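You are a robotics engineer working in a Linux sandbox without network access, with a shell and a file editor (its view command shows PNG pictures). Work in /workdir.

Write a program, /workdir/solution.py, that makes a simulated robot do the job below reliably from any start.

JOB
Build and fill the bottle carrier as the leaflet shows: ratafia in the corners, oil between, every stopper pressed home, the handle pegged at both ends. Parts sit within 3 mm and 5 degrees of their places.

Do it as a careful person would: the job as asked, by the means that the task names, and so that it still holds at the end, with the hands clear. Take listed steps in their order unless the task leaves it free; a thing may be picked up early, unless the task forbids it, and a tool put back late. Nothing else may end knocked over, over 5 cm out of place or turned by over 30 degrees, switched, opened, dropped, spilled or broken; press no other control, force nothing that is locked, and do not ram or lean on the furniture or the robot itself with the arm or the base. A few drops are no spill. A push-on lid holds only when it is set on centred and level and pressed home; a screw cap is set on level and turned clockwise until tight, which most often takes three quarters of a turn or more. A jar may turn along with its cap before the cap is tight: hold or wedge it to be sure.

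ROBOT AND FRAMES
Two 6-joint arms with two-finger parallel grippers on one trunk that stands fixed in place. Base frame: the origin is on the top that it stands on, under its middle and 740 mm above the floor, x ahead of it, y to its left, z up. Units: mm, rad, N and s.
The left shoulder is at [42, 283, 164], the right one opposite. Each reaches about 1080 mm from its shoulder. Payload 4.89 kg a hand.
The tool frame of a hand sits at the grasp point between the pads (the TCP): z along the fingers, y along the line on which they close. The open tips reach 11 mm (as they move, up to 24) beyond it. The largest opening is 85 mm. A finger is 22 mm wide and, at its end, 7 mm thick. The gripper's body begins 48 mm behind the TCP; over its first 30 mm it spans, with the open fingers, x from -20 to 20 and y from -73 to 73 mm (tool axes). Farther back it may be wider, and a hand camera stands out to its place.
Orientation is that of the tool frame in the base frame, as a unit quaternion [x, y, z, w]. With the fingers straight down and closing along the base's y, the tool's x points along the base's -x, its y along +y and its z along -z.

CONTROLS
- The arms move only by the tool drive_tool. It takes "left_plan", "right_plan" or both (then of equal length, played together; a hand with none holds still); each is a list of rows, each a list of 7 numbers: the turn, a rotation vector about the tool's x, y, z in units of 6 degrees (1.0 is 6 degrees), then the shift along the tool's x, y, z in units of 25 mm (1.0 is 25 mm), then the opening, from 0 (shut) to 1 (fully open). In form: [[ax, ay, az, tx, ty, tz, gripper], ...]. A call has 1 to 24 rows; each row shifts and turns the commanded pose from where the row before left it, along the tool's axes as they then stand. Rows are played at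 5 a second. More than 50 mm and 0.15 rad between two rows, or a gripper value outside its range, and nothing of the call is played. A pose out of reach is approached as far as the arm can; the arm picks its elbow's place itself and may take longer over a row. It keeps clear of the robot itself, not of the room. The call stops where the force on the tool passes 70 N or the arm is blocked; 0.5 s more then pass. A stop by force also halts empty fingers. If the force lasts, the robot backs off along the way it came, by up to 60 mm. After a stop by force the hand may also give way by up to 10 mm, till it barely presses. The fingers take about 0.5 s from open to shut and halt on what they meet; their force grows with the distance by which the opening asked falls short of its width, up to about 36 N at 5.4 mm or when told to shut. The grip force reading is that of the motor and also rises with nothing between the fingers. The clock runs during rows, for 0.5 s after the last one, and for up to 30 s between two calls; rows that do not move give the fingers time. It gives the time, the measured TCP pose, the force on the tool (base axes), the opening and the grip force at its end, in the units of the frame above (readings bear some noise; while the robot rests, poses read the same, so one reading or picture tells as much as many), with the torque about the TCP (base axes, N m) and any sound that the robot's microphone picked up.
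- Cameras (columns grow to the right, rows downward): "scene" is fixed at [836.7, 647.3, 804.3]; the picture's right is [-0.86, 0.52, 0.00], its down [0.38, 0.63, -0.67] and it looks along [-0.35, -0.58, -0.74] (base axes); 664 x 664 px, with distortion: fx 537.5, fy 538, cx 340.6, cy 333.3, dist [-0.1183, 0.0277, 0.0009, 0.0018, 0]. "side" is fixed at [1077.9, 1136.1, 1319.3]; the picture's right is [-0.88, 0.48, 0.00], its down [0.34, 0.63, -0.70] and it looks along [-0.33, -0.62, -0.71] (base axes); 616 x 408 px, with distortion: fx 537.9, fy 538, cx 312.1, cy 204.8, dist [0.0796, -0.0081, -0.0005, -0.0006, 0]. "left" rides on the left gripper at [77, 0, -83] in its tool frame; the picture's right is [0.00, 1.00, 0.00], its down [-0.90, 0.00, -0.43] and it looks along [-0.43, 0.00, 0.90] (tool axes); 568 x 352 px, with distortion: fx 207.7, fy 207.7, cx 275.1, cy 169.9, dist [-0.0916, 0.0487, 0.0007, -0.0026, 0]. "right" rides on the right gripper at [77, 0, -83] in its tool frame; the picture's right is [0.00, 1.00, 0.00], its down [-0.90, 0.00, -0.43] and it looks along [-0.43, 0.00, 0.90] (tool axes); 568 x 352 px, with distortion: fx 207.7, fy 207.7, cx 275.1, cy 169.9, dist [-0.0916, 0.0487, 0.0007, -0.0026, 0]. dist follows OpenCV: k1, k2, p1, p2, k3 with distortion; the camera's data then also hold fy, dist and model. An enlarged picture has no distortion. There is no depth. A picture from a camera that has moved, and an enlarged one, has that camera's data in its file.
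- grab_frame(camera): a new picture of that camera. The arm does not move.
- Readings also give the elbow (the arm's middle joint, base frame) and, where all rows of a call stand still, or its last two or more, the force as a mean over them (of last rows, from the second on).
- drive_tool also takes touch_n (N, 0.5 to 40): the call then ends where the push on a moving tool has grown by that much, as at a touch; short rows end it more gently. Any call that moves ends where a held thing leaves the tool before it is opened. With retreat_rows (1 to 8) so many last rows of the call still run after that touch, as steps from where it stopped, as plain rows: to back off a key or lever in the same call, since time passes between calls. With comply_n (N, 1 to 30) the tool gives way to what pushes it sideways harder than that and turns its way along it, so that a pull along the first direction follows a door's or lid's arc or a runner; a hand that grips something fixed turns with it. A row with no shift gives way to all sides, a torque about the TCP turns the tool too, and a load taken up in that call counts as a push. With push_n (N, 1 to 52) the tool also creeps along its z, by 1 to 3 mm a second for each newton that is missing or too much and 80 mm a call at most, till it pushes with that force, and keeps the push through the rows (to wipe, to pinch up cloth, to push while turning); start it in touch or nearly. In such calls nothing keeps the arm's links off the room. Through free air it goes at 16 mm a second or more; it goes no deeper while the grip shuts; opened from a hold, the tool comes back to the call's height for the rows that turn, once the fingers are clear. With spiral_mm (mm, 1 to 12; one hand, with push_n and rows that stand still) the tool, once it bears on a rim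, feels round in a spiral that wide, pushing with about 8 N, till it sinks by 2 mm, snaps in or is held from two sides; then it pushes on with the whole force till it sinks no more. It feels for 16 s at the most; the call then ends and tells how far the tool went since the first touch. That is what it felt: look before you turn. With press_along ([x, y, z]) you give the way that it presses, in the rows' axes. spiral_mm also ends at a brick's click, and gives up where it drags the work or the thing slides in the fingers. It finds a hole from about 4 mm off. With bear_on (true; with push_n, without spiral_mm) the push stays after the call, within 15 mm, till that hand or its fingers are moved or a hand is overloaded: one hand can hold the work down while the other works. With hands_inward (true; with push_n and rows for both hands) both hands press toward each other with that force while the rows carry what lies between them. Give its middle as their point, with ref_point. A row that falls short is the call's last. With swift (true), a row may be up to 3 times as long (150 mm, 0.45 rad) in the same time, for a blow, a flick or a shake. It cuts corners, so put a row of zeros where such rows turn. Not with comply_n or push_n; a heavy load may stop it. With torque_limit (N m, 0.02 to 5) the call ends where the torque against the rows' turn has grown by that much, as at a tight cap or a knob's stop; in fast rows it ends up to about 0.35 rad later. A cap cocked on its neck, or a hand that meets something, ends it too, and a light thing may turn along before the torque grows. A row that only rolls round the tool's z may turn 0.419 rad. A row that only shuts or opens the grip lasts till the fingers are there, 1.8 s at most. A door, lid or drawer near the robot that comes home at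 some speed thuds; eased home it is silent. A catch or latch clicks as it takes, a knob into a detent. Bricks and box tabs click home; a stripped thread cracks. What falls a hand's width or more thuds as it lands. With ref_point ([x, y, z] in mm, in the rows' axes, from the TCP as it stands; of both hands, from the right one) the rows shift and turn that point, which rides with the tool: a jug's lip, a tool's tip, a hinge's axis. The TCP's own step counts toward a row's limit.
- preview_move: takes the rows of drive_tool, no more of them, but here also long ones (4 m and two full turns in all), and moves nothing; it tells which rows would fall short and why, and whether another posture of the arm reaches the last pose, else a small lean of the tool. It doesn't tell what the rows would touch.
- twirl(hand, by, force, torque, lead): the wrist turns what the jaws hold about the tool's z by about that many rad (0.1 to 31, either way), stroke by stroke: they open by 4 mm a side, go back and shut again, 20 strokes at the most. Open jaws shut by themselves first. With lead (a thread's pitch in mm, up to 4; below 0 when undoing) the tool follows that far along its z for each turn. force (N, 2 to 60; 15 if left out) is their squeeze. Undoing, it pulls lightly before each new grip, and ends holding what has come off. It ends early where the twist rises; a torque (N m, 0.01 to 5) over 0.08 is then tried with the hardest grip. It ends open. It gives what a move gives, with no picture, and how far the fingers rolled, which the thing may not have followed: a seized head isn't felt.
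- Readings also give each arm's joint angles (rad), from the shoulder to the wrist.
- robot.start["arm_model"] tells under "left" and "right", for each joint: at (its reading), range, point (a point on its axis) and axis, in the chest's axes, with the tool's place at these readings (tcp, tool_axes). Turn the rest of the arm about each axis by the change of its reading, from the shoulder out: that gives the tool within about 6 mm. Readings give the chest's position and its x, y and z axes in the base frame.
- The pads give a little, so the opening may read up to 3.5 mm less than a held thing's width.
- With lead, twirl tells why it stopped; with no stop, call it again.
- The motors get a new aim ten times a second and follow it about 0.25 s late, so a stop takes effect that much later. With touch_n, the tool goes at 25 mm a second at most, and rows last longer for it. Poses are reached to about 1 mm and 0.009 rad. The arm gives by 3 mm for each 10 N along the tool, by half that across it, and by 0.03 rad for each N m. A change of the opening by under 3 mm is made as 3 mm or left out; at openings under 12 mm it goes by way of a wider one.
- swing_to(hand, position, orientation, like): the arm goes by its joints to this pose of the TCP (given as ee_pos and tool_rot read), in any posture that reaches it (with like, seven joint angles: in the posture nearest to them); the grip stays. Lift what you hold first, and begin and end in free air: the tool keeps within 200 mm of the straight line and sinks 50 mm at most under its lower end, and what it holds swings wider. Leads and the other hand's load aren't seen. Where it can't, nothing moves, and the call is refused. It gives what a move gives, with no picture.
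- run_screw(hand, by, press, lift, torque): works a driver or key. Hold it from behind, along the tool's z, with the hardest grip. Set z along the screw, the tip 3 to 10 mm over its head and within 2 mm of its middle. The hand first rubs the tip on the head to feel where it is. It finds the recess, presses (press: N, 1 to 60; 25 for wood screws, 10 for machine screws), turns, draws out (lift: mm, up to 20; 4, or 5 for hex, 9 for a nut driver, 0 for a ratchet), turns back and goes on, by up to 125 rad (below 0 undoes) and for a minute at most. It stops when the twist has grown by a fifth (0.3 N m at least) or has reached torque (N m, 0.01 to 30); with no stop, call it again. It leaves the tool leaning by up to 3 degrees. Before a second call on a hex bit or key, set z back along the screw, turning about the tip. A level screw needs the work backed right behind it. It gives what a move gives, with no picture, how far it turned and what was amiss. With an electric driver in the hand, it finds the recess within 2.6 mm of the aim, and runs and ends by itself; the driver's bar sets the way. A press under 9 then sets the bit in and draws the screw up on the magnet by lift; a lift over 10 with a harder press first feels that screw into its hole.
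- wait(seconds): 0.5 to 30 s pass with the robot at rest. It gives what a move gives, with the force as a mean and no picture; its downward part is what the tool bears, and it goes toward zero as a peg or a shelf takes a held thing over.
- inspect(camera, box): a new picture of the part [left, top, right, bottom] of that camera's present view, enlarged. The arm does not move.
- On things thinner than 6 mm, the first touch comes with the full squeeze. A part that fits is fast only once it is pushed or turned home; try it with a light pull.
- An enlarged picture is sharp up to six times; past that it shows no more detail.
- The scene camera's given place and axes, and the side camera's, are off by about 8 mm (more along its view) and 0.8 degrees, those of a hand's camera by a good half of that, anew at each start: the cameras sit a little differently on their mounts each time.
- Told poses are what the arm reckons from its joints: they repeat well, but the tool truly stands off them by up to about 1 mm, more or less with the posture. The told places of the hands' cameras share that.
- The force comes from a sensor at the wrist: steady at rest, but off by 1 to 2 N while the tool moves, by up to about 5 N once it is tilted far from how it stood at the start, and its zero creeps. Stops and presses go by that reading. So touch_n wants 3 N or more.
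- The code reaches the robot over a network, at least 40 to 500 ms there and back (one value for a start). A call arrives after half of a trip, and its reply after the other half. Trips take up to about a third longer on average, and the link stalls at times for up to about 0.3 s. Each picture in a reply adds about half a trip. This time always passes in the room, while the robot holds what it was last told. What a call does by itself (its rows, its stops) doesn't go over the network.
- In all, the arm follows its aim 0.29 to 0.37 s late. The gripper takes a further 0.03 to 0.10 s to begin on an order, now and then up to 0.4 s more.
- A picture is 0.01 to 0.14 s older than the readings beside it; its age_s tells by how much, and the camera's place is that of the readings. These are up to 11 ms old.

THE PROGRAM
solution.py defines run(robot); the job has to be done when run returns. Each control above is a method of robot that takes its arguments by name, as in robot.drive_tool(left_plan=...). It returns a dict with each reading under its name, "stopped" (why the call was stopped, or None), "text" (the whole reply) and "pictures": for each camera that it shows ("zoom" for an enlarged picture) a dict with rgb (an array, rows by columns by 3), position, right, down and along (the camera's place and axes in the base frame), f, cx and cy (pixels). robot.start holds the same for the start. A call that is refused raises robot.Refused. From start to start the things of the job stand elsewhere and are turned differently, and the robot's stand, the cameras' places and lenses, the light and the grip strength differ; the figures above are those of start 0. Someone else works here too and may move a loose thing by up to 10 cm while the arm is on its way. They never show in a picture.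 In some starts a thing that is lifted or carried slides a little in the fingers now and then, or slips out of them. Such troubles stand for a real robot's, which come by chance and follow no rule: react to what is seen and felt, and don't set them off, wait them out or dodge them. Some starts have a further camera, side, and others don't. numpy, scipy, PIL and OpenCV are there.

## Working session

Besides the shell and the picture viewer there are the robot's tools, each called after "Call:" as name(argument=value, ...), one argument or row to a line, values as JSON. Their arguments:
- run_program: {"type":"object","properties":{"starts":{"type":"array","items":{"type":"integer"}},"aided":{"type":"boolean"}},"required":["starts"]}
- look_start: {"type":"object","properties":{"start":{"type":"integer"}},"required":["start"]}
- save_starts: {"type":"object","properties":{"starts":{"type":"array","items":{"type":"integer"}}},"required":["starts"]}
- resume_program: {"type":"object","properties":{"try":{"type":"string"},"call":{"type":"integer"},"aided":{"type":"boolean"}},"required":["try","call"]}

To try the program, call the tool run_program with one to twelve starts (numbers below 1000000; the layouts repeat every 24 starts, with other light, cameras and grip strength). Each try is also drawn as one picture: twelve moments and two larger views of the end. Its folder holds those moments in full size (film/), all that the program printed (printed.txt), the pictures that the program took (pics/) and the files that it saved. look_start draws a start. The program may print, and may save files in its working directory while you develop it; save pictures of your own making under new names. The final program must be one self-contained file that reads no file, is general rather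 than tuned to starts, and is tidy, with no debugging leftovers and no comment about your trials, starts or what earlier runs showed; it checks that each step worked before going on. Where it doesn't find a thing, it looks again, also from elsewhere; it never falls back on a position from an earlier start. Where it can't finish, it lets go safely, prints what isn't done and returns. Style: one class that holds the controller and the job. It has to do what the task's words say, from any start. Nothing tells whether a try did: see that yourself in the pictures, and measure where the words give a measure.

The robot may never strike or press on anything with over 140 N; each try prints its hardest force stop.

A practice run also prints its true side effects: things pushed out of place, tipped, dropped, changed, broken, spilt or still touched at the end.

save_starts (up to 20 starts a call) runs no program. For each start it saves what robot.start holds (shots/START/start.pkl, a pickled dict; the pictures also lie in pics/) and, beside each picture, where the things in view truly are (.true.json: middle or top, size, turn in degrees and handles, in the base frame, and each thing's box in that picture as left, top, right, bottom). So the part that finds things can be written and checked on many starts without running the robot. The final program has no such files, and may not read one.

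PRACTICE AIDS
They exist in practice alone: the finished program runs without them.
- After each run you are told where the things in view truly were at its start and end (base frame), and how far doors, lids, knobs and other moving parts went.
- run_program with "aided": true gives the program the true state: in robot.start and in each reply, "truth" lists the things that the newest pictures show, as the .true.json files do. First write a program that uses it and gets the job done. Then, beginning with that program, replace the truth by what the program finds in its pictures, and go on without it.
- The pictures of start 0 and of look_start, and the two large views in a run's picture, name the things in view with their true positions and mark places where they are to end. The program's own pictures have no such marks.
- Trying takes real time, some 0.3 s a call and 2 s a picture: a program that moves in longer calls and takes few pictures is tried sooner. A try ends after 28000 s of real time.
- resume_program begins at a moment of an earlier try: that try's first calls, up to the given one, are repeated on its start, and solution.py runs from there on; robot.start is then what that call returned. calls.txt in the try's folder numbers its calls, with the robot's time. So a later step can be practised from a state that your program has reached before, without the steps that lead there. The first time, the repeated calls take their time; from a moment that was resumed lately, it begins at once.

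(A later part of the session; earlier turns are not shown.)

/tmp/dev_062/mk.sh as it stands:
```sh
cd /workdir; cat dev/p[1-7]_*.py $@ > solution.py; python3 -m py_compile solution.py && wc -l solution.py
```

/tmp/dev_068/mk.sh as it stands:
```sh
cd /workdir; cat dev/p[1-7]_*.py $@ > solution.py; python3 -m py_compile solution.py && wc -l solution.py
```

```bash
cd /workdir; sed -n 340,710p dev/p6_job.py
```

```text
    def make_room(self):
        """Moves the empty carrier if the hands could not get at its two ends once it is full, or at a peg beside it."""
        way = HANDLING["peg"]
        grip = inv(way.grasps[0].pose)
        tall, low = POST + self.walls + self.blocks_of("leaflet"), self.blocks_of("rack", "tray", "stand") + POST
        gauges = [(self.gauge(hand, 30, tall, rival=self.rival(hand, self.home(self.other(hand)))),
                   self.gauge(hand, 30, low, apply(grip, SHAPES["peg"].skin))) for hand in HANDS]

        def open_end(place, margin):
            poses = [place @ shift(*off) @ inv(grip) for off in (0 * X, way.entry, (way.entry + way.lookout) / 2, way.lookout)]
            return any(self.room(wide, poses, margin) > margin and self.room(near, poses[:2]) > 3
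                       and abs(self.posture(wide.hand, poses[0])[-1]) < 2.9 for wide, near in gauges)

        def will_do(carrier, margin):
            return (all(open_end(carrier @ seat.pose, margin) for seat in self.seats[-2:])
                    and self.imagine(lambda: all(map(self.can_take, pegs)), carrier, 0))

        for pegs in (self.all_of("peg"), []):
            if will_do(self.carrier.pose, 5):
                return
            for margin in (14, 7, 3):
                places = self.free_places(self.carrier, np.arange(-90, 91, 10) * DEG, max(margin - 1, 6))
                if self.relocate(self.carrier, None, places, lambda pose: will_do(pose, margin)):
                    return
        raise self.cramped("there is no room to work at the carrier's ends")

    def lay_ready(self, thing, seat):
        """Moves a part to where a hand can take it for its seat; returns whether that could be done."""
        def handy(pose):
            return any(hold.ease > 12 for hold in self.holds([thing], HANDS, pose=pose)) and self.choose(seat, [thing], pose)

        def handy_at_the_end(pose):
            return self.imagine(lambda: handy(pose), self.carrier.pose, -2)

        way = SHIFTING[thing.kind]
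        rests = way.rests if askew(thing.pose) else way.rests[:1]
        places = islice(self.free_places(thing, np.arange(-180, 180, 30) * DEG, 25, rests), 2500 * len(rests))
        self.upset |= HOLDERS.keys() & {thing.kind}
        return self.relocate(thing, way.grasps, places, handy_at_the_end if thing.kind == "peg" else handy)

    def lay_open(self, handle):
        """Moves a fallen handle, flat as it is, to where a hand gets at a leg with ease; returns whether that could be done."""
        def handy(pose):
            holds = self.holds([handle], HANDS, leg_pinches(46), pose)[:2]
            return any(hold.ease > -15 and self.can_fetch(hold) for hold in holds)

        rest = turn(X * np.copysign(np.pi / 2, handle.pose[2, 1]))
        places = islice(self.free_places(handle, np.arange(-180, 180, 20) * DEG, 15, [rest]), 2500)
        return self.relocate(handle, leg_pinches(65, 90, 110, 130), places, handy)

    def free_pegs(self):
        """Moves the pegs that no hand could get at once the carrier is full."""
        for peg, seat in zip(self.all_of("peg", "table"), self.seats[-2:]):
            if not self.imagine(lambda: self.can_take(peg), self.carrier.pose, -2):
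                self.lay_ready(peg, seat)

    def bring_to_hand(self, seat):
        """Moves a part that no hand can take as it lies, or a bottle that stands in its way."""
        if not self.suiting(seat):
            raise Trouble(f"no {seat.kind} was found")
        if any(self.lay_ready(thing, seat) for thing in self.suiting(seat)):
            return
        for thing in self.suiting(seat):
            if thing.kind == "handle" and askew(thing.pose) and self.lay_open(thing):
                return
            for bottle in sorted(self.all_of("bottle", "table"), key=lambda b: apart(b.pose, thing.pose)):
                places, far = self.free_places(bottle, [0], 40), lambda pose: apart(pose, thing.pose) > 170
                if 0 < apart(bottle.pose, thing.pose) < 150 and self.relocate(bottle, None, places, far):
                    return
        raise self.cramped(f"no {seat.kind} is within reach")

    # ------------------------------------------------------------ putting

    def watch(self, hand, points, normal, later):
        """Takes the free hand to where its camera sees the points best, facing along the normal.

        It stays clear of the working hand's later poses. Returns whether there was such a place.
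        """
        free = self.other(hand)
        rival = [np.concatenate(column) for column in zip(*(self.rival(free, pose) for pose in [self.aim[hand]] + later))]
        gauge = self.gauge(free, OPEN, self.obstacles(), rival=rival)
        blocks = self.obstacles(skip=[self.carrier]) + placed(self.tool(hand), hand_blocks(self.width(hand)) + CAMERA_BODY)
        options = []
        for heading in np.arange(-180, 180, 15) * DEG:
            for lean, distance in ((30, 340), (15, 340), (0, 340), (30, 450), (12, 450), (-5, 450)):
                pose = self.facing(free, points.mean(axis=0), distance, heading, lean * DEG)
                if self.room(gauge, [pose]) > 15:
                    seen = 1 - hidden((pose @ self.mount[free])[:3, 3], points, blocks).mean()
                    square = min(abs(np.cos(heading) * normal[0] + np.sin(heading) * normal[1]), 0.8)
                    effort = abs(self.posture(free, pose) - self.angles(free)).sum()
                    options.append((3 * seen + 2 * square + lean * DEG - distance / 500 - 0.06 * effort, pose))
        return any(self.go(free, pose, OPEN) for _, pose in sorted(options, key=lambda option: -option[0])[:6])

    def uncover(self, hand, points, blocks, most, stride):
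        """Shifts a hand along its heading if the blocks that ride on it hide more than that share of the points."""
        ahead = turn(Z * heading_of(self.aim[hand]))[:3, 0]
        poses = [shift(*ahead * step * stride) @ self.aim[hand] for step in (0, -1, -2, 1, -3, 2, 3)]
        covered = [hidden(self.mount[hand][:3, 3], apply(inv(pose), points), blocks).mean() for pose in poses]
        for k in np.argsort(np.maximum(covered, most - 0.15), kind="stable") if covered[0] > most else ():
            if k == 0 or self.go(hand, poses[k]):
                return

    def measure_carrier(self, hand):
        """Measures the carrier past the part in the hand."""
        thing, edges = self.load[hand], SHAPES["carrier"].edges
        blocks = hand_blocks(self.width(hand)) + placed(thing.grip, SHAPES[thing.kind].blocks)
        self.uncover(hand, apply(self.carrier.pose, edges[edges[:, 2] > RIM - 1, :3]), blocks, 0.7, 30)
        self.measure(hand, self.carrier)

    def sight(self, hand, watched):
        """Measures the carrier and the part that hangs over it, with the free hand's camera too if it watches."""
        self.measure_carrier(hand)
        shape, held = SHAPES["carrier"], apply(self.tool(hand), self.carried(hand))
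        views = [self.look(hand, held, 12)]
        if watched:
            view = self.look(self.other(hand), np.vstack([apply(self.carrier.pose, shape.skin), held[held[:, 2] < 150]]), 8)
            span = [3, 3, 2, 0.2 * DEG, 0.2 * DEG, 0.5 * DEG]
            seen = fit(shape, self.carrier.pose, [view], span, (0, 0, RIM), self.in_the_way(self.carrier))
            if seen.share > 0.4 and seen.count > 60:
                view.pose = self.carrier.pose @ inv(seen.pose) @ view.pose
                views.append(view)
        self.measure_grip(hand, views)

    def over(self, hand, target, way):
        """The tool's pose that holds the part that way (base axes) off its place in the carrier."""
        return shift(*way) @ self.carrier.pose @ target @ inv(self.load[hand].grip)

    def short_of(self, hand, target, back=Z):
        """How far the held part still is from its place."""
        return back @ (self.tool(hand) @ self.load[hand].grip - self.carrier.pose @ target)[:3, 3]

    def slide_in(self, hand, target, back, depth, slack, offsets, tip=(0, 0, 0), spirals=0):
        """Moves the held part against the direction back until it bears on its seat; returns whether it does.

        Where it catches, it feels round in up to so many spirals; then it draws back and tries the next offset.
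        """
        across = unit(np.cross(back, (self.carrier.pose @ target)[:3, 1]))
        short = lambda: self.short_of(hand, target, back)
        for first, second in offsets:
            goal = self.over(hand, target, back * (depth + 3) + across * first + np.cross(back, across) * second)
            self.move(hand, goal, pace=8)
            self.settle(hand, goal, 0.4, apply(self.load[hand].grip, tip), back)
            touched = self.feel(hand, -back * 8, 4, 1.5) and short() > depth - 3
            touched = touched or self.feel(hand, -back * (short() + 6), 6, min(4, depth / 8))
            for _ in range(spirals):
                if short() >= slack:
                    self.spiral(hand, -back)
            if touched and -3.5 < short() < slack:
                return True
            self.move(hand, shift(*back * (depth + 7 - short())) @ self.aim[hand], pace=10)
            if not touched:
                break
        return False

    def approach(self, hand, seat, target):
        """Brings the held part to where it starts into its seat, after a look at the carrier from above the bottles."""
        way = HANDLING[seat.kind]
        off = lambda vector: self.over(hand, target, (self.carrier.pose @ seat.pose)[:3, :3] @ vector)
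        self.travel(hand, off(way.lookout))
        if not np.allclose(way.lookout, way.entry):
            self.measure_carrier(hand)
            self.travel(hand, off(way.entry), touch_n=7)

    def put_board(self, hand, seat, target):
        """Slides a divider or the handle down into its grooves."""
        board, depth = self.load[hand], RIM - seat.pose[2, 3]
        self.approach(hand, seat, target)
        ends = SHAPES[seat.kind].skin[SHAPES[seat.kind].skin[:, 2] < 40]
        place = self.carrier.pose @ target
        watched = self.watch(hand, apply(shift(z=depth + 10) @ place, ends), place[:3, 1], [self.over(hand, target, 0 * Z)])
        self.sight(hand, watched)
        for offset in OFFSETS[0]:
            self.move(hand, self.over(hand, target, Z * (depth + 7)))
            self.sight(hand, watched)
            if self.slide_in(hand, target, Z, depth, 5, [offset], spirals=2):
                self.let_go(hand, "carrier", board.grasp.thick + 12, Z * 70)
                return self.confirm(hand, board, target)
        raise Trouble(f"the {seat.kind} does not go in")

    def confirm(self, hand, thing, target):
        """Looks whether a part that was let go sits in its place."""
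        part, thing.pose = SHAPES[thing.kind], self.carrier.pose @ target
        view = self.look(hand, apply(thing.pose, part.skin), 12)
        result = fit(part, thing.pose, [view], [2, 2, 2, 2 * DEG, 0, 2 * DEG], blockers=self.in_the_way(thing))
        if result.share < 0.3:
            self.things = [t for t in self.things if t is not thing]
            thing.where = "table"
            raise Trouble(f"the {thing.kind} did not stay in its place")

    def put_bottle(self, hand, seat, target):
        """Lowers a bottle into its cell. Glass can mislead the camera, so the grip as it was taken gets a try too."""
        bottle, taken = self.load[hand], self.load[hand].grip
        self.approach(hand, seat, target)
        self.sight(hand, False)
        for grip in (bottle.grip, taken):
            bottle.grip = grip
            self.move(hand, self.over(hand, target, Z * (BOTTLE_HEIGHT + 8)))
            self.glide(hand, line(self.aim[hand], self.over(hand, target, Z * (RIM + 6)), 5), touch_n=6)
            if self.slide_in(hand, target, Z, RIM - FLOOR, 12, 2 * OFFSETS[1, 1:]):
                self.let_go(hand, "carrier", 38, Z * 70)
                return self.centre_bottle(hand, bottle, target)
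        self.put_back()
        raise Trouble("the bottle does not go in")

    def find_mouth(self, bottle, view):
        mouth = fit(MOUTH, flat(*bottle.pose[:2, 3], 0, FLOOR), [view], [5, 5, 0, 0, 0, 0], blockers=self.in_the_way(bottle))
        if mouth.share < 0.5 or mouth.count < 30:
            raise Trouble("the bottle's mouth was not seen")
        bottle.pose = mouth.pose

    def centre_bottle(self, hand, bottle, target):
        """Looks where a bottle has come to stand, and shifts it if that is not the middle of its cell."""
        for _ in range(2):
            self.measure(hand, self.carrier)
            self.find_mouth(bottle, self.look(hand, apply(bottle.pose, MOUTH.edges[:, :3]), 14))
            place = self.carrier.pose @ target
            if apart(bottle.pose, place) < 1.5:
                return
            bottle.pose = shift(*(bottle.pose - place)[:3, 3]) @ place
            self.grab(hand, bottle, bottle.grasp)
            self.settle(hand, self.over(hand, target, Z * 3), 0.4)
            self.feel(hand, -Z * 9, 4, 1.5)
            self.let_go(hand, "carrier", 38, Z * 70)

    def put_cork(self, hand, seat, target):
        """Sets a cork into its bottle's mouth."""
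        bottle, cork = self.bottle_under(seat), self.load[hand]

        def on_bottle():
            return inv(self.carrier.pose) @ flat(*bottle.pose[:2, 3], yaw_of(self.carrier.pose @ target), seat.pose[2, 3])

        for offsets in OFFSETS:
            self.approach(hand, seat, on_bottle())
            self.uncover(hand, apply(bottle.pose, MOUTH.edges[:, :3]), placed(cork.grip, SHAPES["cork"].blocks), 0.25, 10)
            view = self.look(hand, np.vstack([apply(self.tool(hand), self.carried(hand)), bottle.pose[:3, 3] + Z * 95]), 14)
            self.measure_grip(hand, [view])
            self.find_mouth(bottle, view)
            if self.slide_in(hand, on_bottle(), Z, SHANK, 5, 1.5 * offsets):
                return self.let_go(hand, "carrier", 36, Z * 24)
        raise Trouble("the cork does not go in")

    def press_cork(self, seat):
        """Presses a cork home with shut fingers and feels how high it stands then."""
        cork, top = seat.part, seat.pose[2, 3] + CORK_HEIGHT
        hand, above = self.reach_over([*cork.pose[:2, 3], top + tip_reach(0) + 14])
        proud = lambda: self.tool(hand)[2, 3] - tip_reach(0) - top
        for force in (34, 40):
            if not self.feel(hand, -Z * 20, 4, 1.5) or not -2.5 < proud() < 9:
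                raise Trouble("the cork is not where it was left")
            self.feel(hand, -Z * 22, force, 2)
            seat.pressed = abs(proud()) < (2.5 if self.read.get("heard") or force == 40 else 0.4)
            self.move(hand, above, pace=12)
            if seat.pressed:
                cork.pose = flat(*cork.pose[:2, 3], 0, seat.pose[2, 3])
                return self.rise(hand, 30)
        raise Trouble("a cork does not go home")

    def reach_over(self, point):
        """Brings the nearest hand that can get there to a point, fingers shut and down; returns the hand and its pose."""
        for hand in sorted(HANDS, key=lambda h: np.linalg.norm(self.tool(h)[:3, 3] - point)):
            self.make_way(hand)
            if self.jaws[hand]:
                self.set_jaws(hand, 0)
            for spin in (0, 60, -60, 120, -120, 180):
                pose = hand_pose(point, heading_of(self.aim[hand]) + spin * DEG)
                lowered = self.arm_room(hand, self.posture(hand, shift(z=-30) @ pose), pack(self.obstacles()), self.rival(hand))
                if lowered > 0 and self.go(hand, pose):
                    return hand, pose
        raise Trouble("no hand can get over the cork")

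    def put_peg(self, hand, seat, target):
        """Pushes a peg through its socket and the handle's leg until its head meets the socket."""
        outward = lambda: -(self.carrier.pose @ target)[:3, 0]
        for offsets in OFFSETS:
            self.approach(hand, seat, target)
            place = self.carrier.pose @ target
            view = self.look(hand, np.vstack([apply(self.tool(hand), self.carried(hand)), apply(place, X * 9)]), 10)
            self.measure_grip(hand, [view])
            hole = fit(HOLE, place, [view], [0, 3, 2.5, 0, 0, 0], blockers=self.in_the_way(self.carrier)[-2:])
            aimed = inv(self.carrier.pose) @ hole.pose if hole.share > 0.4 else target
            if self.slide_in(hand, aimed, outward(), PIN_TIP - 9, 1.5, 1.5 * offsets, X * PIN_TIP):
                # The touch shoves the carrier on a little, so the peg has to follow it.
                self.move(hand, shift(*outward() * -5) @ self.aim[hand], pace=1)
                return self.let_go(hand, "carrier", 30, outward() * 25 + Z * 10)
        raise Trouble("the peg does not go in")

    # ------------------------------------------------------------ the job

    def take_for(self, seat):
        """Gets a part for a seat into a hand; returns the hand and the way round in which the part is to go in."""
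        for _ in range(6):
            for hand, thing in self.load.items():
                if thing and thing.kind == seat.kind:
                    hold = Bag(hand=hand, thing=thing, grasp=thing.grasp, grip=thing.grip, lifted=self.aim[hand])
                    target = self.best_target(hold, seat)[1]
                    if target is not None:
                        return hand, target
            self.put_back()
            if seat.kind == "bottle":
                self.free_pegs()
            hold = self.choose(seat, self.suiting(seat))
            self.pick(hold) if hold else self.bring_to_hand(seat)
        raise Trouble(f"there is no way to bring the {seat.kind} to its place")

    def fill(self, seat):
        """Puts a part into a seat."""
        hand, target = self.take_for(seat)
        thing = self.load[hand]
        put = {"bottle": self.put_bottle, "cork": self.put_cork, "peg": self.put_peg}.get(seat.kind, self.put_board)
        try:
            put(hand, seat, target)
        finally:
            seat.part = thing if thing.where == "carrier" else None

    def lift_hands(self):
        """Takes both hands straight up, clear of the things on the table."""
        for hand in HANDS:
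            self.attempt(lambda: self.rise(hand, 200 - self.present_gauge(hand).lowest(self.aim[hand])))

    def build(self):
        """Does what is still to do, in the leaflet's order."""
        if not self.all_of("bottle", "carrier"):
            self.make_room()
        for seat in self.seats:
            filling = seat.part is None
            if filling:
                self.fill(seat)
            if seat.kind == "cork" and not seat.pressed:
                self.press_cork(seat)
            if self.leeway and filling:
                self.leeway = 0
                self.lift_hands()
                self.survey()

    def undone(self):
        return [f"{seat.kind} not {'pressed home' if seat.part else 'in place'}" for seat in self.seats
                if seat.part is None or (seat.kind == "cork" and not seat.pressed)]

    @staticmethod
    def attempt(*steps):
        """Runs steps until one meets trouble, foreseen or not; returns whether none did."""
        try:
            for step in steps:
                step()
            return True
        except Exception as trouble:
            print("Trouble:", trouble)
            return False

    def work(self):
        """Builds, and after any trouble looks at everything anew, for as long as that gets it further."""
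        setbacks = []
        while not self.attempt(self.lift_hands, self.survey, self.build):
            setbacks.append(len(self.undone()))
            if setbacks.count(setbacks[-1]) == TRIES:
                break
            if setbacks.count(setbacks[-1]) > 1:
                self.attempt(self.lift_hands, self.put_back)
        self.attempt(self.lift_hands, self.put_back)
        self.attempt(self.lift_hands, *(lambda hand=hand: self.park(hand) for hand in HANDS))
        print("Not done: " + "; ".join(self.undone()) if self.undone() else "The carrier is built and filled.")


def run(robot):
    CarrierJob(robot).work()
```

```bash
cd /workdir; ls runs | tail -32 | tr '\n' ' '; echo; grep -n "PICK\|slide_in\|SPIRAL\|PRINT" runs/062_start201/log.txt | head -40 | cut -c1-420; ls runs/068_start219/pics | sed -n 20,60p | tr '\n' ' '
```

```text
061_start196 061_start197 061_start198 061_start199 062_start200 062_start201 062_start202 062_start203 062_start204 062_start205 062_start206 062_start207 063_start201 064_start201 065_start189 066_start172 067_start208 067_start209 067_start210 067_start211 067_start212 067_start213 067_start214 067_start215 068_start216 068_start217 068_start218 068_start219 068_start220 068_start221 068_start222 068_start223 
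18:  63.6 #33 PICK right long divider (391.8 -261.5 12.0|98.3 t0.0) heading -82 tilt 0 cpu 14
40: 120.7 #54   SPIRAL (430.0 -53.7 76.9|-100.1 t0.8) ["right joints allow a turn about the tool's z of: [3.84, -2.094]", 'the right tool went since the first touch: [-0.6, -0.2, -27.9]', 'stopped in row 3 (right hand): it sank and bears again, or is held from two sides; the commanded pose is now the measured one']
43: 138.0 #55   SPIRAL (432.3 -53.4 74.1|-100.7 t1.1) ["right joints allow a turn about the tool's z of: [3.84, -2.094]", 'the right tool went since the first touch: [2.5, 0.2, -2.8]']
44: 140.6 #56   slide_in False short 56.29
47: 142.4 #58 PRINT Trouble: the carrier is not where it should be
72: 216.0 #87   slide_in True short 0.53
76: 220.1 #90 PICK right short divider (436.7 -254.5 12.0|98.0 t0.0) heading -82 tilt 0 cpu 27
97: 285.2 #121   slide_in True short 1.16
101: 289.3 #124 PICK right short divider (480.3 -240.7 12.0|96.6 t0.0) heading -83 tilt 0 cpu 31
122: 342.0 #150   slide_in True short 1.41
126: 346.6 #153 PICK right bottle (613.5 -281.4 0.0|0.0 t0.0) heading -0 tilt 0 cpu 37
141: 407.2 #180   slide_in True short 0.52
155: 429.4 #196 PICK left bottle (588.2 241.2 0.0|0.0 t0.0) heading -0 tilt 0 cpu 41
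170: 483.6 #219   slide_in True short 0.55
175: 487.7 #223 PICK left bottle (475.3 248.5 0.0|0.0 t0.0) heading -0 tilt 0 cpu 47
190: 543.0 #248   slide_in True short 1.15
195: 547.1 #252 PICK right bottle (572.2 -211.7 0.0|0.0 t0.0) heading -0 tilt 0 cpu 52
210: 594.2 #270   slide_in True short 0.70
215: 598.4 #274 PICK left bottle (494.8 105.2 0.0|0.0 t0.0) heading -30 tilt 0 cpu 57
230: 649.4 #295   slide_in True short 1.51
244: 679.5 #316 PICK right bottle (594.4 -378.5 0.0|0.0 t0.0) heading -30 tilt 22 cpu 61
259: 730.8 #337   slide_in True short -0.13
264: 735.0 #341 PICK left cork (410.9 235.4 6.0|0.0 t0.0) heading 40 tilt 0 cpu 69
277: 778.1 #356   slide_in True short 1.06
284: 794.6 #364 PICK left cork (362.8 238.4 6.0|0.0 t0.0) heading -60 tilt 0 cpu 76
298: 838.3 #382   slide_in True short 0.89
305: 855.0 #390 PICK left cork (408.2 187.9 6.0|0.0 t0.0) heading 40 tilt 0 cpu 85
319: 891.1 #404   slide_in True short 1.36
326: 907.9 #412 PICK left cork (405.1 139.6 6.0|0.0 t0.0) heading -40 tilt 0 cpu 90
340: 937.8 #424   slide_in True short 1.21
347: 954.4 #432 PICK left cork (360.1 191.4 6.0|0.0 t0.0) heading -60 tilt 0 cpu 94
361: 987.5 #446   slide_in True short 1.64
368:1004.1 #454 PICK left cork (356.9 142.6 6.0|0.0 t0.0) heading -20 tilt 0 cpu 98
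382:1038.2 #469   slide_in True short 1.41
389:1054.8 #477 PICK left handle (430.4 368.2 12.0|5.4 t0.0) heading 5 tilt 0 cpu 101
412:1109.3 #504   slide_in True short 2.36
416:1113.4 #507 PICK left peg (616.5 55.6 9.0|-74.7 t0.0) heading -75 tilt 24 cpu 105
432:1157.8 #524   slide_in True short -0.73
435:1164.5 #527 PICK right peg (651.4 -39.7 9.0|61.4 t0.0) heading 61 tilt 24 cpu 108
451:1217.2 #550   slide_in True short -1.08
013_zoom.png 015_zoom.json 015_zoom.png 018_zoom.json 018_zoom.png 020_zoom.json 020_zoom.png 024_zoom.json 024_zoom.png 025_zoom.json 025_zoom.png 028_zoom.json 028_zoom.png 029_zoom.json 029_zoom.png 032_zoom.json 032_zoom.png 033_zoom.json 033_zoom.png 035_zoom.json 035_zoom.png 038_zoom.json 038_zoom.png 040_zoom.json 040_zoom.png 046_zoom.json 046_zoom.png 060_zoom.json 060_zoom.png 061_zoom.json 061_zoom.png 062_zoom.json 062_zoom.png 064_zoom.json 064_zoom.png 065_zoom.json 065_zoom.png 066_zoom.json 066_zoom.png 079_zoom.json 079_zoom.png 
```

```bash
cd /workdir; sed -n 1,318p dev/p2_parts.py
```

```text
# ---------------------------------------------------------------- the parts
# Each part's origin is under its middle; a peg's is in the middle of its head.

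SIDES = (1, -1)
RIM, FLOOR, CELL = 58.0, 6.0, 53.0
SOCKET_FACE, SOCKET_FLOOR, HOLE_HEIGHT = 99.7, 12.0, 36.0
BOTTLE_HEIGHT, CORK_HEIGHT, SHANK = 125.0, 29.0, 14.0
HANDLE_HEIGHT, BAR_HEIGHT, BAR_RADIUS = 175.0, 163.0, 9.0
PIN_TIP = 30.0
UPRIGHT, ALONG_X = np.eye(4), turn(Y * np.pi / 2)

BRIGHT = (1.0, 0.0, 0.0)


def shape(blocks, edges, tone=None):
    """Tone is the mix of red, green and blue in which the part stands out from what is behind it."""
    return Bag(blocks=blocks, edges=edges, tone=tone, skin=skin(blocks, 12))


def boxy(blocks, pitch, tone=None):
    return shape(blocks, edges_of(blocks, pitch), tone)


def carrier_shape():
    blocks = [block(-85, 85, -58.5, 58.5, 0, FLOOR)]
    for s in SIDES:
        blocks += [block(-85, 85, s * 50.5, s * 58.5, 0, RIM), block(s * 77, s * 85, -50.5, 50.5, 0, RIM),
                   block(s * 93.6, s * SOCKET_FACE, -18.4, 18.4, 0, RIM)]
        blocks += [block(s * 85, s * 93.6, t * 11.4, t * 18.4, 0, RIM) for t in SIDES]
    edges = edges_of(blocks, 2.5)
    return shape(blocks, edges[edges[:, 2] > 10], BRIGHT)


def divider_shape(half_length, slots, slots_up):
    cuts = [-half_length] + [x + s * 2.9 for x in slots for s in (-1, 1)] + [half_length]
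    whole, cut = ((0, 25), (25, 50)) if slots_up else ((25, 50), (0, 25))
    blocks = [block(-half_length, half_length, -2.5, 2.5, *whole)]
    return boxy(blocks + [block(a, b, -2.5, 2.5, *cut) for a, b in zip(cuts[::2], cuts[1::2])], 1.5)


def bottle_shape():
    profile = [(0, 0), (20, 0), (22.1, 2.5), (21.9, 70), (20.6, 78), (16.5, 87), (12.2, 94), (11, 99),
               (11, 117), (12.5, 118.5), (12.5, 124.3), (11.8, 125), (0, 125)]
    edges = np.vstack([lathe(profile, 3), moved(shift(z=123.9), ring(8.35))])
    return shape([drum(22, 0, 74), drum(18, 74, 90), drum(12.5, 90, BOTTLE_HEIGHT)], edges)


def cork_shape():
    profile = [(0, 0), (7.4, 0), (8.3, 4), (8.3, SHANK), (13.5, SHANK), (13.5, 27.5), (12.05, CORK_HEIGHT), (0, CORK_HEIGHT)]
    return shape([drum(8.3, 0, SHANK), drum(13.5, SHANK, 27.5)], lathe(profile, 2, sharp=(5, 6)))


def handle_shape():
    legs = [block(s * 85.3, s * 93.3, -11, 11, 0, HANDLE_HEIGHT) for s in SIDES]
    bar = shift(z=BAR_HEIGHT) @ ALONG_X
    edges = np.vstack([edges_of(legs, 2.5), moved(bar, lathe([(BAR_RADIUS, -83), (BAR_RADIUS, 83)], 4))])
    return shape(legs + placed(bar, [drum(BAR_RADIUS, -85.3, 85.3)]), edges)


def peg_shape():
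    """The head is a cube with bevelled edges; the pin points along x."""
    rows = [moved(ALONG_X, lathe([(3.5, 9.5), (3.5, PIN_TIP - 3), (2, PIN_TIP), (0, PIN_TIP)], 1, facets=32))]
    faces = [s * axis for axis in (X, Y, Z) for s in SIDES]
    for face, next_face in ((a, b) for a in faces for b in faces if a @ b == 0):
        middle, along = face * 9 + next_face * 7.5, np.cross(face, next_face) * 7.5
        rows.append(ridge(middle - along, middle + along, face, unit(face + next_face), 1, False))
    return shape([block(-9, 9, -9, 9, -9, 9)] + placed(ALONG_X, [drum(3.5, 9, PIN_TIP)]), np.vstack(rows))


SHEET = block(-6, 0, -210, 210, 0, 302)


def leaflet_shape():
    """A sheet on a prop and a base. The origin is in the middle of the sheet's foot; it faces along x."""
    slope, prop = turn(Y * -30 * DEG), placed(shift(x=-178) @ turn(Y * 17.4 * DEG), [block(-1, 1, -120, 120, 0, 200)])
    return shape(placed(slope, [SHEET]) + prop + [block(-200, -5, -210, 210, 0, 8)], moved(slope, edges_of([SHEET], 5)), BRIGHT)


SHAPES = {
    "carrier": carrier_shape(),
    "long divider": divider_shape(76.6, (-CELL / 2, CELL / 2), True),
    "short divider": divider_shape(50.1, (0,), False),
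    "bottle": bottle_shape(),
    "cork": cork_shape(),
    "handle": handle_shape(),
    "peg": peg_shape(),
    "leaflet": leaflet_shape(),
    "rack": boxy([block(-46, 46, -23, 23, 0, 12), block(-41, 41, -10, 10, 12, 24)], 3),
    "tray": boxy([block(-24, 24, -24, 24, 0, 18)], 3),
    "stand": boxy([block(-105, 105, -32, 32, 0, 12)] + [block(s * 79, s * 100, -17, 17, 12, 30) for s in SIDES], 3),
}


MOUTH = Bag(blocks=[], tone=None, edges=np.vstack([moved(shift(z=BOTTLE_HEIGHT - 0.9), ring(8.4)),
                                                   moved(shift(z=BOTTLE_HEIGHT), ring(12.1))]))

# A peg's hole, about the place of the peg.
HOLE = Bag(blocks=[], tone=None, edges=moved(shift(x=9) @ inv(ALONG_X), ring(3.85)))


def seats():
    """The places in the carrier, in the leaflet's order."""
    cells = [(x, y) for x in (0, CELL, -CELL) for y in (CELL / 2, -CELL / 2)]
    places = [("long divider", flat(0, 0, 0, FLOOR))]
    places += [("short divider", flat(s * CELL / 2, 0, np.pi / 2, FLOOR)) for s in SIDES]
    places += [("bottle", flat(x, y, 0, FLOOR)) for x, y in cells]
    places += [("cork", flat(x, y, 0, FLOOR + BOTTLE_HEIGHT - SHANK)) for x, y in cells]
    places += [("handle", flat(0, 0, 0, SOCKET_FLOOR))]
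    places += [("peg", flat(s * (SOCKET_FACE + 9), 0, np.pi * (s > 0), HOLE_HEIGHT)) for s in SIDES]
    return [Bag(kind=kind, pose=pose, oil=kind == "bottle" and pose[0, 3] == 0, part=None, pressed=False)
            for kind, pose in places]


# ---------------------------------------------------------------- the robot

POST = [drum(54, 0, 50), drum(32, 50, 100), block(-115, 64, -30, 30, 82, 118)] + placed(
    shift(z=110) @ turn(Y * -15 * DEG), [block(-32, 32, -32, 32, 0, 700)])


def walls(table_front, window_behind):
    """The window wall with its sill and the side wall. The robot has the window in its back, or across the table."""
    blocks = [block(-500, -218, -900, 900, 0, 1200), block(-300, -117, -900, 900, 0, 300),
              block(-300, -107, -900, 900, 245, 305), block(-400, 900, -1100, -860, 0, 1200)]
    return placed(shift(np.clip(table_front - 703, -48, 0)) if window_behind else flat(618, 0, np.pi), blocks)


def tip_reach(width):
    """How far the fingertips stand beyond the TCP."""
    return 24.3 - 57.15 + np.sqrt(57.15 ** 2 - (width / 2 - 6.5) ** 2)


def hand_blocks(width):
    h, t = width / 2, tip_reach(width)
    blocks = [block(-20, 20, -min(78, 63 + width / 5), min(78, 63 + width / 5), -97, min(-48, t - 72)),
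              drum(38, -142, -97), block(-57, -30, -25, 25, -126, -80)]
    for s in SIDES:
        blocks += [block(-11, 11, s * h, s * (h + 7), t - 38, t),
                   block(-12.5, 12.5, s * (h + 7), s * (h + 12.5), t - 40, t - 7),
                   block(-15, 15, s * h, s * (h + 34), t - 56, t - 39),
                   block(-19.5, 19.5, s * h * 0.6, s * min(78, h + 44), t - 72, t - 56)]
    return blocks


CAMERA_BODY = [block(38, 98, -19, 19, -126, -81)]


def pad_shape():
    """The edges of the open pads, as their hand's camera sees them."""
    rows = []
    for s in SIDES:
        inner, outer = s * 42.75, s * 49.45
        rows += [ridge((x, y, -22), (x, y, 6), n1, n2, 0.8)
                 for x, y, n1, n2 in ((-11, inner, -s * Y, -X), (11, inner, -s * Y, X), (11, outer, X, s * Y))]
        rows += [ridge((11, s * 43.8, z), (11, s * 47.6, z), X, Z * np.sign(z), 0.25) for z in (7.95, -26.4)]
        rows.append(ridge((-7, inner, 11.1), (7, inner, 11.1), -s * Y, Z, 0.4))
    return Bag(blocks=[], edges=np.vstack(rows), tone=None)


PADS = pad_shape()


def arm_spheres(model):
    """Spheres round an arm's links at the model's joint readings: link, middle and radius."""
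    p, axis = np.array(model["point"], float), np.array(model["axis"], float)
    aside, tool_z = unit(p[1] - p[0]), np.array(model["tool_axes"][2], float)
    elbow, wrist = p[3] + aside * 131, p[6] - tool_z * 100
    up = unit(elbow - p[1])
    bulge, heel = p[1] + aside * 22 + up * 53, p[1] - up * 43 + np.cross(axis[1], up) * 41
    links = [(0, p[0] - Z * 120, p[0] + Z * 20, 66), (0, p[0], p[1] + aside * 20, 62), (1, bulge, bulge, 65),
             (1, heel - aside * 29, heel + aside * 29, 25), (1, p[1], elbow, 53),
             (3, elbow + aside * 10, p[3], 58), (3, p[3], p[4], 65), (4, p[4] - aside * 20, p[5], 48),
             (4, p[5] - unit(wrist - p[5]) * 20, wrist, 48), (5, wrist - tool_z * 20, p[6], 44)]
    rows = [np.r_[link, a + (b - a) * t, radius] for link, a, b, radius in links
            for t in np.linspace(0, 1, int(np.linalg.norm(b - a) / 30) + 2)]
    return np.array(rows)


HAND_SPHERES = np.array([[0, 0, -110, 48], [70, 0, -100, 36], [0, 45, -65, 38], [0, -45, -65, 38],
                         [0, 30, -10, 32], [0, -30, -10, 32]], float)


def link_poses(arm, angles):
    """How each link has moved from where the model has it."""
    poses, pose = [], np.eye(4)
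    for point, axis, angle in zip(arm.points, arm.axes, angles - arm.at):
        joint = turn(axis * angle)
        joint[:3, 3] = point - joint[:3, :3] @ point
        pose = pose @ joint
        poses.append(pose)
    return np.array(poses)


def follow(arm, angles, goal, unwind=False):
    """The joint angles near the given ones that put the tool at the goal, or None."""
    for _ in range(30 if unwind else 8):
        poses = link_poses(arm, angles)
        tool = poses[-1] @ arm.tool
        error = np.r_[goal[:3, 3] - tool[:3, 3], 200 * cv2.Rodrigues(goal[:3, :3] @ tool[:3, :3].T)[0].ravel()]
        if np.linalg.norm(error) < 1.0:
            angles = np.r_[angles[:-1], wrap(angles[-1])] if unwind else angles
            inside = (angles >= arm.range[:, 0] + 0.05) & (angles <= arm.range[:, 1] - 0.05)
            return angles if np.all(inside | ~arm.axes.any(axis=1)) else None
        axes = (poses[:, :3, :3] @ arm.axes[..., None])[..., 0]
        points = (poses[:, :3, :3] @ arm.points[..., None])[..., 0] + poses[:, :3, 3]
        slope = np.c_[np.cross(axes, tool[:3, 3] - points), 200 * axes].T
        step = slope.T @ np.linalg.solve(slope @ slope.T + 25 * np.eye(6), error)
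        angles = angles + step / max(1.0, abs(step[:-1]).max() / 0.4)
    return None


def line(start, goal, pace=45.0, swing=0.13, laps=0, ease=False):
    """Poses on the straight way to the goal, one for each row; laps picks the way round."""
    spin = wrap(heading_of(goal) - heading_of(start)) + 2 * np.pi * laps
    rest = step_of(inv(start) @ turn(Z * -spin) @ goal)[3:]
    way = goal[:3, 3] - start[:3, 3]
    count = max(1, int(np.ceil(max(np.linalg.norm(way) / pace, (abs(spin) + np.linalg.norm(rest)) / swing))))
    speeds = np.r_[0.25, 0.6, np.ones(count - 1), 0.5, 0.15] if ease else np.ones(count)
    poses = []
    for t in np.cumsum(speeds) / speeds.sum():
        pose = turn(Z * spin * t) @ start @ turn(rest * t)
        pose[:3, 3] = start[:3, 3] + way * t
        poses.append(pose)
    return poses


# ---------------------------------------------------------------- how the parts are held

def handling(grasps, hover, lookout, entry, turns, loose, held):
    """How a part is taken and put.

    hover: the height of the last look before it is taken; lookout and entry: where it is held, off its
    place, for a look at the carrier and before it goes in; turns: in how many turns about z it fits
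    there; loose and held: how far (mm, degrees) it may be from where it is expected, on the table and
    in the fingers.
    """
    scale = np.array([1, 1, 1, DEG, DEG, DEG])
    return Bag(grasps=grasps, hover=hover, lookout=lookout, entry=entry, loose=loose * scale, held=held * scale,
               turns=[turn(Z * 2 * np.pi * k / turns) for k in range(turns)])


def pinches(points, headings, thick, opening, leans=(0,), rolls=(0,), depth=0.0, floor=-np.inf, flaw=0.0, lying=UPRIGHT,
            roofed=False):
    """Grasps that put the tips of the shut fingers that deep beyond one of the points; angles in degrees.

    Leaning fingers are raised until their lower corners are above the floor. The flaw counts against a grasp.
    All is given for the part at the pose lying. Roofed fingers have some of the upright part above them.
    """
    return [Bag(pose=inv(lying) @ hand_pose((x, y, max(z, floor + 11 * abs(np.sin(lean * DEG)))), heading * DEG)
                @ turn(X * roll * DEG) @ turn(Y * -lean * DEG) @ shift(z=depth - tip_reach(thick)),
                thick=thick, opening=opening, flaw=flaw, roofed=roofed)
            for x, y, z in points for roll in rolls for lean in leans for heading in headings]


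def board_pinches(places, flaw=0.0):
    return (pinches([(x, 0, 27) for x in places], BOTH_WAYS, 5, 22, flaw=flaw)
            + pinches([(x, 0, 33) for x in places], BOTH_WAYS, 5, 22, (15, -15, 28, -28, 40, -40), flaw=flaw))


BOTH_WAYS = (0, 180)
HANDLING = {
    "carrier": handling(pinches([(0, s * 54.5, 36) for s in SIDES], BOTH_WAYS, 8, 26), 150, None, None, 1,
                        (8, 8, 0, 0, 0, 4), (6, 2, 6, 3, 3, 2)),
    "long divider": handling(board_pinches([0]) + board_pinches((49, -49), 25), 90, Z * 74, Z * 74, 2,
                             (8, 8, 0, 2, 0, 5), (9, 0.7, 9, 0, 8, 0.7)),
    "short divider": handling(board_pinches((24, -24)), 70, Z * 74, Z * 74, 2,
                              (8, 8, 0, 2, 0, 5), (9, 0.7, 9, 0, 8, 0.7)),
    "bottle": handling(pinches([(0, 0, 121)], range(0, 360, 30), 25, 42, (0, 22, -25, -45), depth=21), 70, Z * 143, Z * 143, 12,
                       (8, 8, 0, 0, 0, 0), (6, 0.7, 8, 1, 6, 0)),
    "cork": handling(pinches([(0, 0, 16.5)], range(0, 360, 20), 27, 38, (0, 22, -22, -40), floor=14), 70, Z * 50, Z * 50, 12,
                     (8, 8, 0, 0, 0, 0), (5, 0.7, 4, 0, 6, 0)),
    "handle": handling(pinches([(0, 0, BAR_HEIGHT)], BOTH_WAYS, 18, 50, (0, 18, -18, 33, -33), (0, 22, -22, 42, -42), 15), 90,
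                       Z * 150, Z * 68, 2, (12, 12, 0, 7, 0, 5), (9, 0.7, 6, 6, 5, 1)),
    "peg": handling(pinches([(-4, 0, -3)], [0], 18, 32, [24]), 60, X * -50 + Z * 130, X * -36, 1,
                    (8, 8, 0, 0, 0, 25), (0, 0.7, 5, 0, 10, 2)),
}


def fallen_board_pinches(place):
    """Across a divider that lies flat, or on the faces of one that stands on its head."""
    flat_ways = [shift(0, s * 25, 2.5) @ turn(X * s * np.pi / 2) for s in SIDES]
    across = [grasp for lying in flat_ways for grasp in
              pinches([(0, 0, 0)], BOTH_WAYS, 50, 64, (32, -32, -45, -56), floor=0.3, lying=lying)]
    return across + pinches([(s * place, 0, 18) for s in SIDES], BOTH_WAYS, 5, 22, (135, -135))


def shifting(grasps, *rests):
    """Grasps that serve to move a part, though not to put it in, and the ways in which it may be laid down."""
    return Bag(grasps=grasps, rests=rests)


def leg_pinches(*leans):
    """On a leg of a handle that lies flat; leans are taken from its upright."""
    return pinches([(s * 89.3, 0, z) for s in SIDES for z in (112, 82, 52)], (90, 270), 8, 22, np.outer(leans, SIDES).ravel(),
                   depth=3, flaw=30, roofed=True)


SHIFTING = {
    "long divider": shifting(fallen_board_pinches(49), ALONG_X, inv(ALONG_X)),
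    "short divider": shifting(fallen_board_pinches(24), ALONG_X, inv(ALONG_X)),
    "bottle": shifting(HANDLING["bottle"].grasps + pinches([(0, 0, 56)], [0], 44, 62, (-45, -33, -57, -85), depth=10, flaw=20)
                       + pinches([(0, 0, 56)], [180], 44, 62, (45, 33, 85), depth=10, flaw=20), UPRIGHT, inv(ALONG_X)),
    "cork": shifting(pinches([(0, 0, 21.5)], range(0, 360, 60), 27, 38, (55, -55, 90, -90, 148, -148), depth=1),
                     UPRIGHT, ALONG_X, inv(ALONG_X)),
    "handle": shifting(HANDLING["handle"].grasps + leg_pinches(36, 46, 57), UPRIGHT),
    "peg": shifting(pinches([(0, 0, -3)], BOTH_WAYS, 18, 32, (0, 20, -20, 35, -35, -50), floor=-7.5)
                    + pinches([(10.5, 0, -4)], (90, 270), 39, 51, (0, 20, -20, 33, -33, -45), floor=-7.5), UPRIGHT),
}


def way_out(part, tool):
    """The direction in which the fingers leave a part at that pose: up, but between the pads if it lies askew."""
    return unit(Z - tool[:3, 1] * tool[2, 1]) if askew(part) else Z


def way_off(part, grasp):
    """The way on which the fingers leave a part that they have set down at that pose."""
    return (part @ grasp.pose)[:3, 2] * -45 if grasp.roofed else Z * LIFT
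```

```bash
cd /workdir; sh dev/mk.sh dev/x_dev.py; sed -n 30,60p runs/062_start201/log.txt | cut -c1-260; echo ----; cat runs/063_start201/log.txt | head -30 | cut -c1-260; echo ---; diff <(sed -n '/def slide_in/,/def approach/p' runs/063_start201/solution.py) <(sed -n '/def slide_in/,/def approach/p' dev/p6_job.py); grep -n -A22 "def unwedge" runs/064_start201/solution.py; head -40 runs/064_start201/log.txt | cut -c1-260
```

```text
2205 solution.py
 109.2 #47   fit3 other [20, 21] sh 0.88 n 410 d [1.2 0.2 0.0] [-0.0 -0.2 0.3] (430.0 -54.5 79.9|-100.0 t0.3)
 109.2 #47   fit4 other [20, 21] sh 0.88 n 407 d [1.2 0.2 0.0] [0.0 -0.2 0.4] (430.0 -54.5 79.9|-100.0 t0.3)
 111.8 #49   fit5 other [22] sh 0.95 n 315 d [0.4 0.2 0.0] [0.0 0.0 0.1] (430.2 -54.0 0.0|79.9 t0.0)
 111.8 #51   fit6 carrier [24] sh 0.80 n 331 d [0.6 -0.1 -0.3] [0.0 0.0 -0.2] (430.4 -53.4 -0.3|79.7 t0.0)
 111.8 #51   fit7 other [23, 24] sh 0.87 n 393 d [-0.4 -0.3 0.1] [-0.0 0.0 -0.2] (430.1 -53.5 64.9|-100.6 t0.2)
 111.8 #51   fit8 other [23, 24] sh 0.87 n 393 d [-0.4 -0.3 0.1] [0.0 0.1 -0.2] (430.1 -53.5 64.9|-100.6 t0.2)
 114.4 #52   settle  [0.21 -0.38 0.29] [-0.27 -0.01 -0.16]
 116.4 #53   drive right {'touch_n': 4} w None -> 4.8 (430.1 -53.3 106.0|-100.3 t0.7) F [0.0 -0.6 0.2] stopped in row 6 (right hand): TOU 
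 120.7 #54   drive right {'push_n': 8, 'spiral_mm': 3, 'press_along': [0.006069498440898739, -0.0009316017933213836, 0.9999811464756599]} w None -> 4.8 (430.0 -53.7 76.9|-100.1 t0.8) F [0.1 1.1 1.6] stopped in row 3 (right hand): it sank and bears again, or is
 120.7 #54   EXTRA the right tool went since the first touch [-0.6, -0.2, -27.9]
 120.7 #54   SPIRAL (430.0 -53.7 76.9|-100.1 t0.8) ["right joints allow a turn about the tool's z of: [3.84, -2.094]", 'the right tool went since the first touch: [-0.6, -0.2, -27.9]', 'stopped in row 3 (right hand): it sank and bears again, or is held from tw
 138.0 #55   drive right {'push_n': 8, 'spiral_mm': 3, 'press_along': [0.01383301432776448, -0.004065946696918056, 0.9998960524934909]} w None -> 4.8 (432.3 -53.4 74.1|-100.7 t1.1) F [-2.3 3.5 6.5]  
 138.0 #55   EXTRA the right tool went since the first touch [2.5, 0.2, -2.8]
 138.0 #55   SPIRAL (432.3 -53.4 74.1|-100.7 t1.1) ["right joints allow a turn about the tool's z of: [3.84, -2.094]", 'the right tool went since the first touch: [2.5, 0.2, -2.8]']
 140.6 #56   slide_in False short 56.29
 142.4 #58   fit9 other [25] sh 0.32 n 106 d [-1.2 -1.2 0.0] [0.0 0.0 -0.1] (431.2 -55.3 0.0|79.8 t0.0)
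 142.4 #58   fit10 other [25] sh 0.35 n 116 d [-1.2 -1.9 0.1] [0.0 0.0 -0.1] (431.8 -55.4 0.1|79.8 t0.0)
 142.4 #58 PRINT Trouble: the carrier is not where it should be
 142.4 #58 CHECK
 160.8 #62   drive left {} w 85.0 -> 85.2 (430.4 265.2 429.5|-60.0 t0.2) F [-0.3 0.1 -0.1]  
 165.5 #64   drive left {} w 85.0 -> 85.2 (430.0 265.5 429.1|-179.9 t0.2) F [-0.4 -0.2 0.4]  
 170.3 #66   drive left {} w 85.0 -> 85.2 (430.0 265.5 429.2|60.1 t0.4) F [0.0 0.0 0.6]  
 173.6 #68   drive left {} w 85.0 -> 85.2 (439.5 130.3 429.6|0.8 t0.2) F [0.1 0.2 0.4]  
 178.3 #70   drive left {} w 85.0 -> 85.2 (439.5 130.5 429.2|119.9 t0.0) F [0.0 0.0 0.2]  
 183.1 #72   drive left {} w 85.0 -> 85.2 (439.6 130.5 429.4|-120.1 t0.1) F [0.0 0.1 0.5]  
 186.4 #74 STOCK True leafle(310.2 -116.9 0.0|1.2 t0.0) carrie(432.2 -50.4 0.0|81.3 t0.0) handle(430.4 368.2 12.0|5.4 t0.0) short (436.7 -254.5 12.0|98.0 t0.0) short (480.3 -240.7 12.0|96.6 t0.0) cork(405.1 139.6 6.0|0.0 t0.0) cork(410.9 235.4 6.0|0.0 t0.0) co
 186.4 #74 CHECK
 186.4 #74 CHECK
 186.4 #74 CHECK
 205.3 #77   drive left {} w 85.0 -> 85.2 (559.4 -15.9 280.8|15.0 t29.9) F [0.5 0.1 0.5]  
 205.3 #77   watch True (559.4 -15.9 280.8|15.0 t29.9)
----
  90.4 #40 CHECK
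 110.3 #44   drive left {} w 85.0 -> 85.2 (558.7 -20.1 283.3|14.8 t29.9) F [-0.1 0.1 0.1]  
 110.3 #44   watch True (558.7 -20.1 283.3|14.8 t29.9)
 110.3 #45   fit0 other [0] sh 0.92 n 325 d [-0.4 -0.1 0.0] [0.0 0.0 0.1] (430.4 -54.1 0.0|79.9 t0.0)
 110.3 #47   fit1 carrier [2] sh 0.79 n 334 d [0.9 -0.1 -0.3] [0.0 0.0 -0.2] (430.6 -53.3 -0.3|79.7 t0.1)
 110.3 #47   fit2 other [1, 2] sh 0.80 n 366 d [0.9 0.1 0.4] [-0.0 0.1 0.3] (430.3 -54.2 80.5|-100.1 t0.2)
 110.3 #47   fit3 other [1, 2] sh 0.80 n 364 d [0.9 0.1 0.4] [-0.0 0.2 0.2] (430.3 -54.2 80.5|-100.1 t0.2)
 113.3 #49   fit4 other [3] sh 0.94 n 312 d [-0.1 0.3 0.0] [0.0 0.0 -0.0] (430.0 -54.1 0.0|79.9 t0.0)
 113.3 #51   fit5 carrier [5] sh 0.81 n 334 d [0.9 -0.3 -0.3] [0.0 0.0 -0.2] (430.5 -53.4 -0.3|79.7 t0.0)
 113.3 #51   fit6 other [4, 5] sh 0.85 n 382 d [-0.2 -0.0 0.3] [0.0 -0.7 0.1] (430.2 -54.0 65.3|-100.3 t0.5)
 113.3 #51   fit7 other [4, 5] sh 0.83 n 375 d [-0.2 -0.1 0.2] [-0.0 -0.7 0.1] (430.1 -54.0 65.3|-100.3 t0.5)
 122.6 #56   settle [0.7 -0.1 0.3][0.1 0.5 0.0][0.4 -0.1 0.1] [0.37 -0.08 -0.37] [0.01 0.05 0.07]
 124.6 #57   drive right {'touch_n': 4} w None -> 4.8 (429.9 -53.8 102.4|-100.4 t0.7) F [0.0 0.2 0.2]  
 128.2 #58   drive right {'touch_n': 6} w None -> 4.8 (430.1 -53.2 56.1|-100.4 t0.6) F [-0.7 0.5 1.4] stopped in row 14 (right hand): TO 
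 128.2 #58   slide_in True short 0.63
 129.8 #59   drive right {} w 17 -> 16.8 (430.1 -53.2 56.1|-100.4 t0.6) F [-0.8 0.4 0.6]  
 132.3 #61   fit8 long divider [6] sh 0.99 n 274 d [-0.4 -0.6 0.2] [-0.6 0.0 -0.3] (429.5 -53.6 6.2|-100.5 t0.6)
---
1c1
<     def slide_in(self, hand, target, back, depth, slack, offsets, tip=(0, 0, 0), remedies=()):
---
>     def slide_in(self, hand, target, back, depth, slack, offsets, tip=(0, 0, 0), spirals=0):
4c4
<         Where it catches, the remedies are tried in turn; then it draws back and tries the next offset.
---
>         Where it catches, it feels round in up to so many spirals; then it draws back and tries the next offset.
14c14
<             for remedy in remedies:
---
>             for _ in range(spirals):
16c16
<                     remedy()
---
>                     self.spiral(hand, -back)
1928:    def unwedge(self, hand, target, depth):
1929-        """Sets a part upright that has tilted part way down its grooves, and moves it on. The free hand watches."""
1930-        board, inside = self.load[hand], depth - self.short_of(hand, target)
1931-        if inside > 6:
1932-            self.measure_grip(hand, [self.look(self.other(hand), apply(self.tool(hand), self.carried(hand)), 12)])
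1933-            middle = board.grip @ shift(z=inside / 2)
1934-            tilt = step_of(inv(self.tool(hand) @ middle) @ self.carrier.pose @ target)[4]
1935-            self.settle(hand, self.tool(hand) @ middle @ turn(Y * tilt) @ inv(middle), 1.0, middle[:3, 3])
1936-            self.feel(hand, -Z * (self.short_of(hand, target) + 6), 6)
1937-
1938-    def confirm(self, hand, thing, target):
1939-        """Looks whether a part that was let go sits in its place."""
1940-        part, thing.pose = SHAPES[thing.kind], self.carrier.pose @ target
1941-        view = self.look(hand, apply(thing.pose, part.skin), 12)
1942-        result = fit(part, thing.pose, [view], [2, 2, 2, 2 * DEG, 0, 2 * DEG], blockers=self.in_the_way(thing))
1943-        if result.share < 0.3:
1944-            self.things = [t for t in self.things if t is not thing]
1945-            thing.where = "table"
1946-            raise Trouble(f"the {thing.kind} did not stay in its place")
1947-
1948-    def put_bottle(self, hand, seat, target):
1949-        """Lowers a bottle into its cell. Glass can mislead the camera, so the grip as it was taken gets a try too."""
1950-        bottle, taken = self.load[hand], self.load[hand].grip
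 120.7 #54   UNWEDGE from (430.0 -53.6 77.0|-100.2 t0.8) 20.9074877419213
 120.7 #55   fit0 other [0] sh 0.67 n 192 d [0.0 -0.2 -0.2] [-0.0 2.3 0.3] (429.7 -52.2 26.7|-99.9 t2.7)
 120.7 #55   fit1 other [0] sh 0.65 n 186 d [0.0 -0.2 -0.3] [0.0 2.4 0.2] (429.7 -52.1 26.6|-100.0 t2.9)
 124.3 #57   settle [-0.8 0.3 1.5] [0.44 -0.47 -1.37] [-0.26 -0.17 -0.08]
 126.5 #58   drive right {'touch_n': 6} w None -> 4.8 (429.7 -51.6 55.9|-100.4 t2.4) F [0.3 0.3 1.7] stopped in row 7 (right hand): TOU 
 126.5 #58   UNWEDGE to (429.7 -51.6 55.9|-100.4 t2.4) -0.40406276182599754
 126.5 #58 PRINT short -0.40406276182599754
 128.1 #59   drive right {} w 17 -> 16.8 (429.6 -51.6 55.9|-100.4 t2.4) F [0.2 0.1 0.6]  
 130.7 #61   fit2 long divider [1] sh 0.99 n 284 d [-0.3 0.0 -0.1] [0.4 -0.0 -0.1] (430.3 -53.7 5.9|-100.2 t0.4)
```

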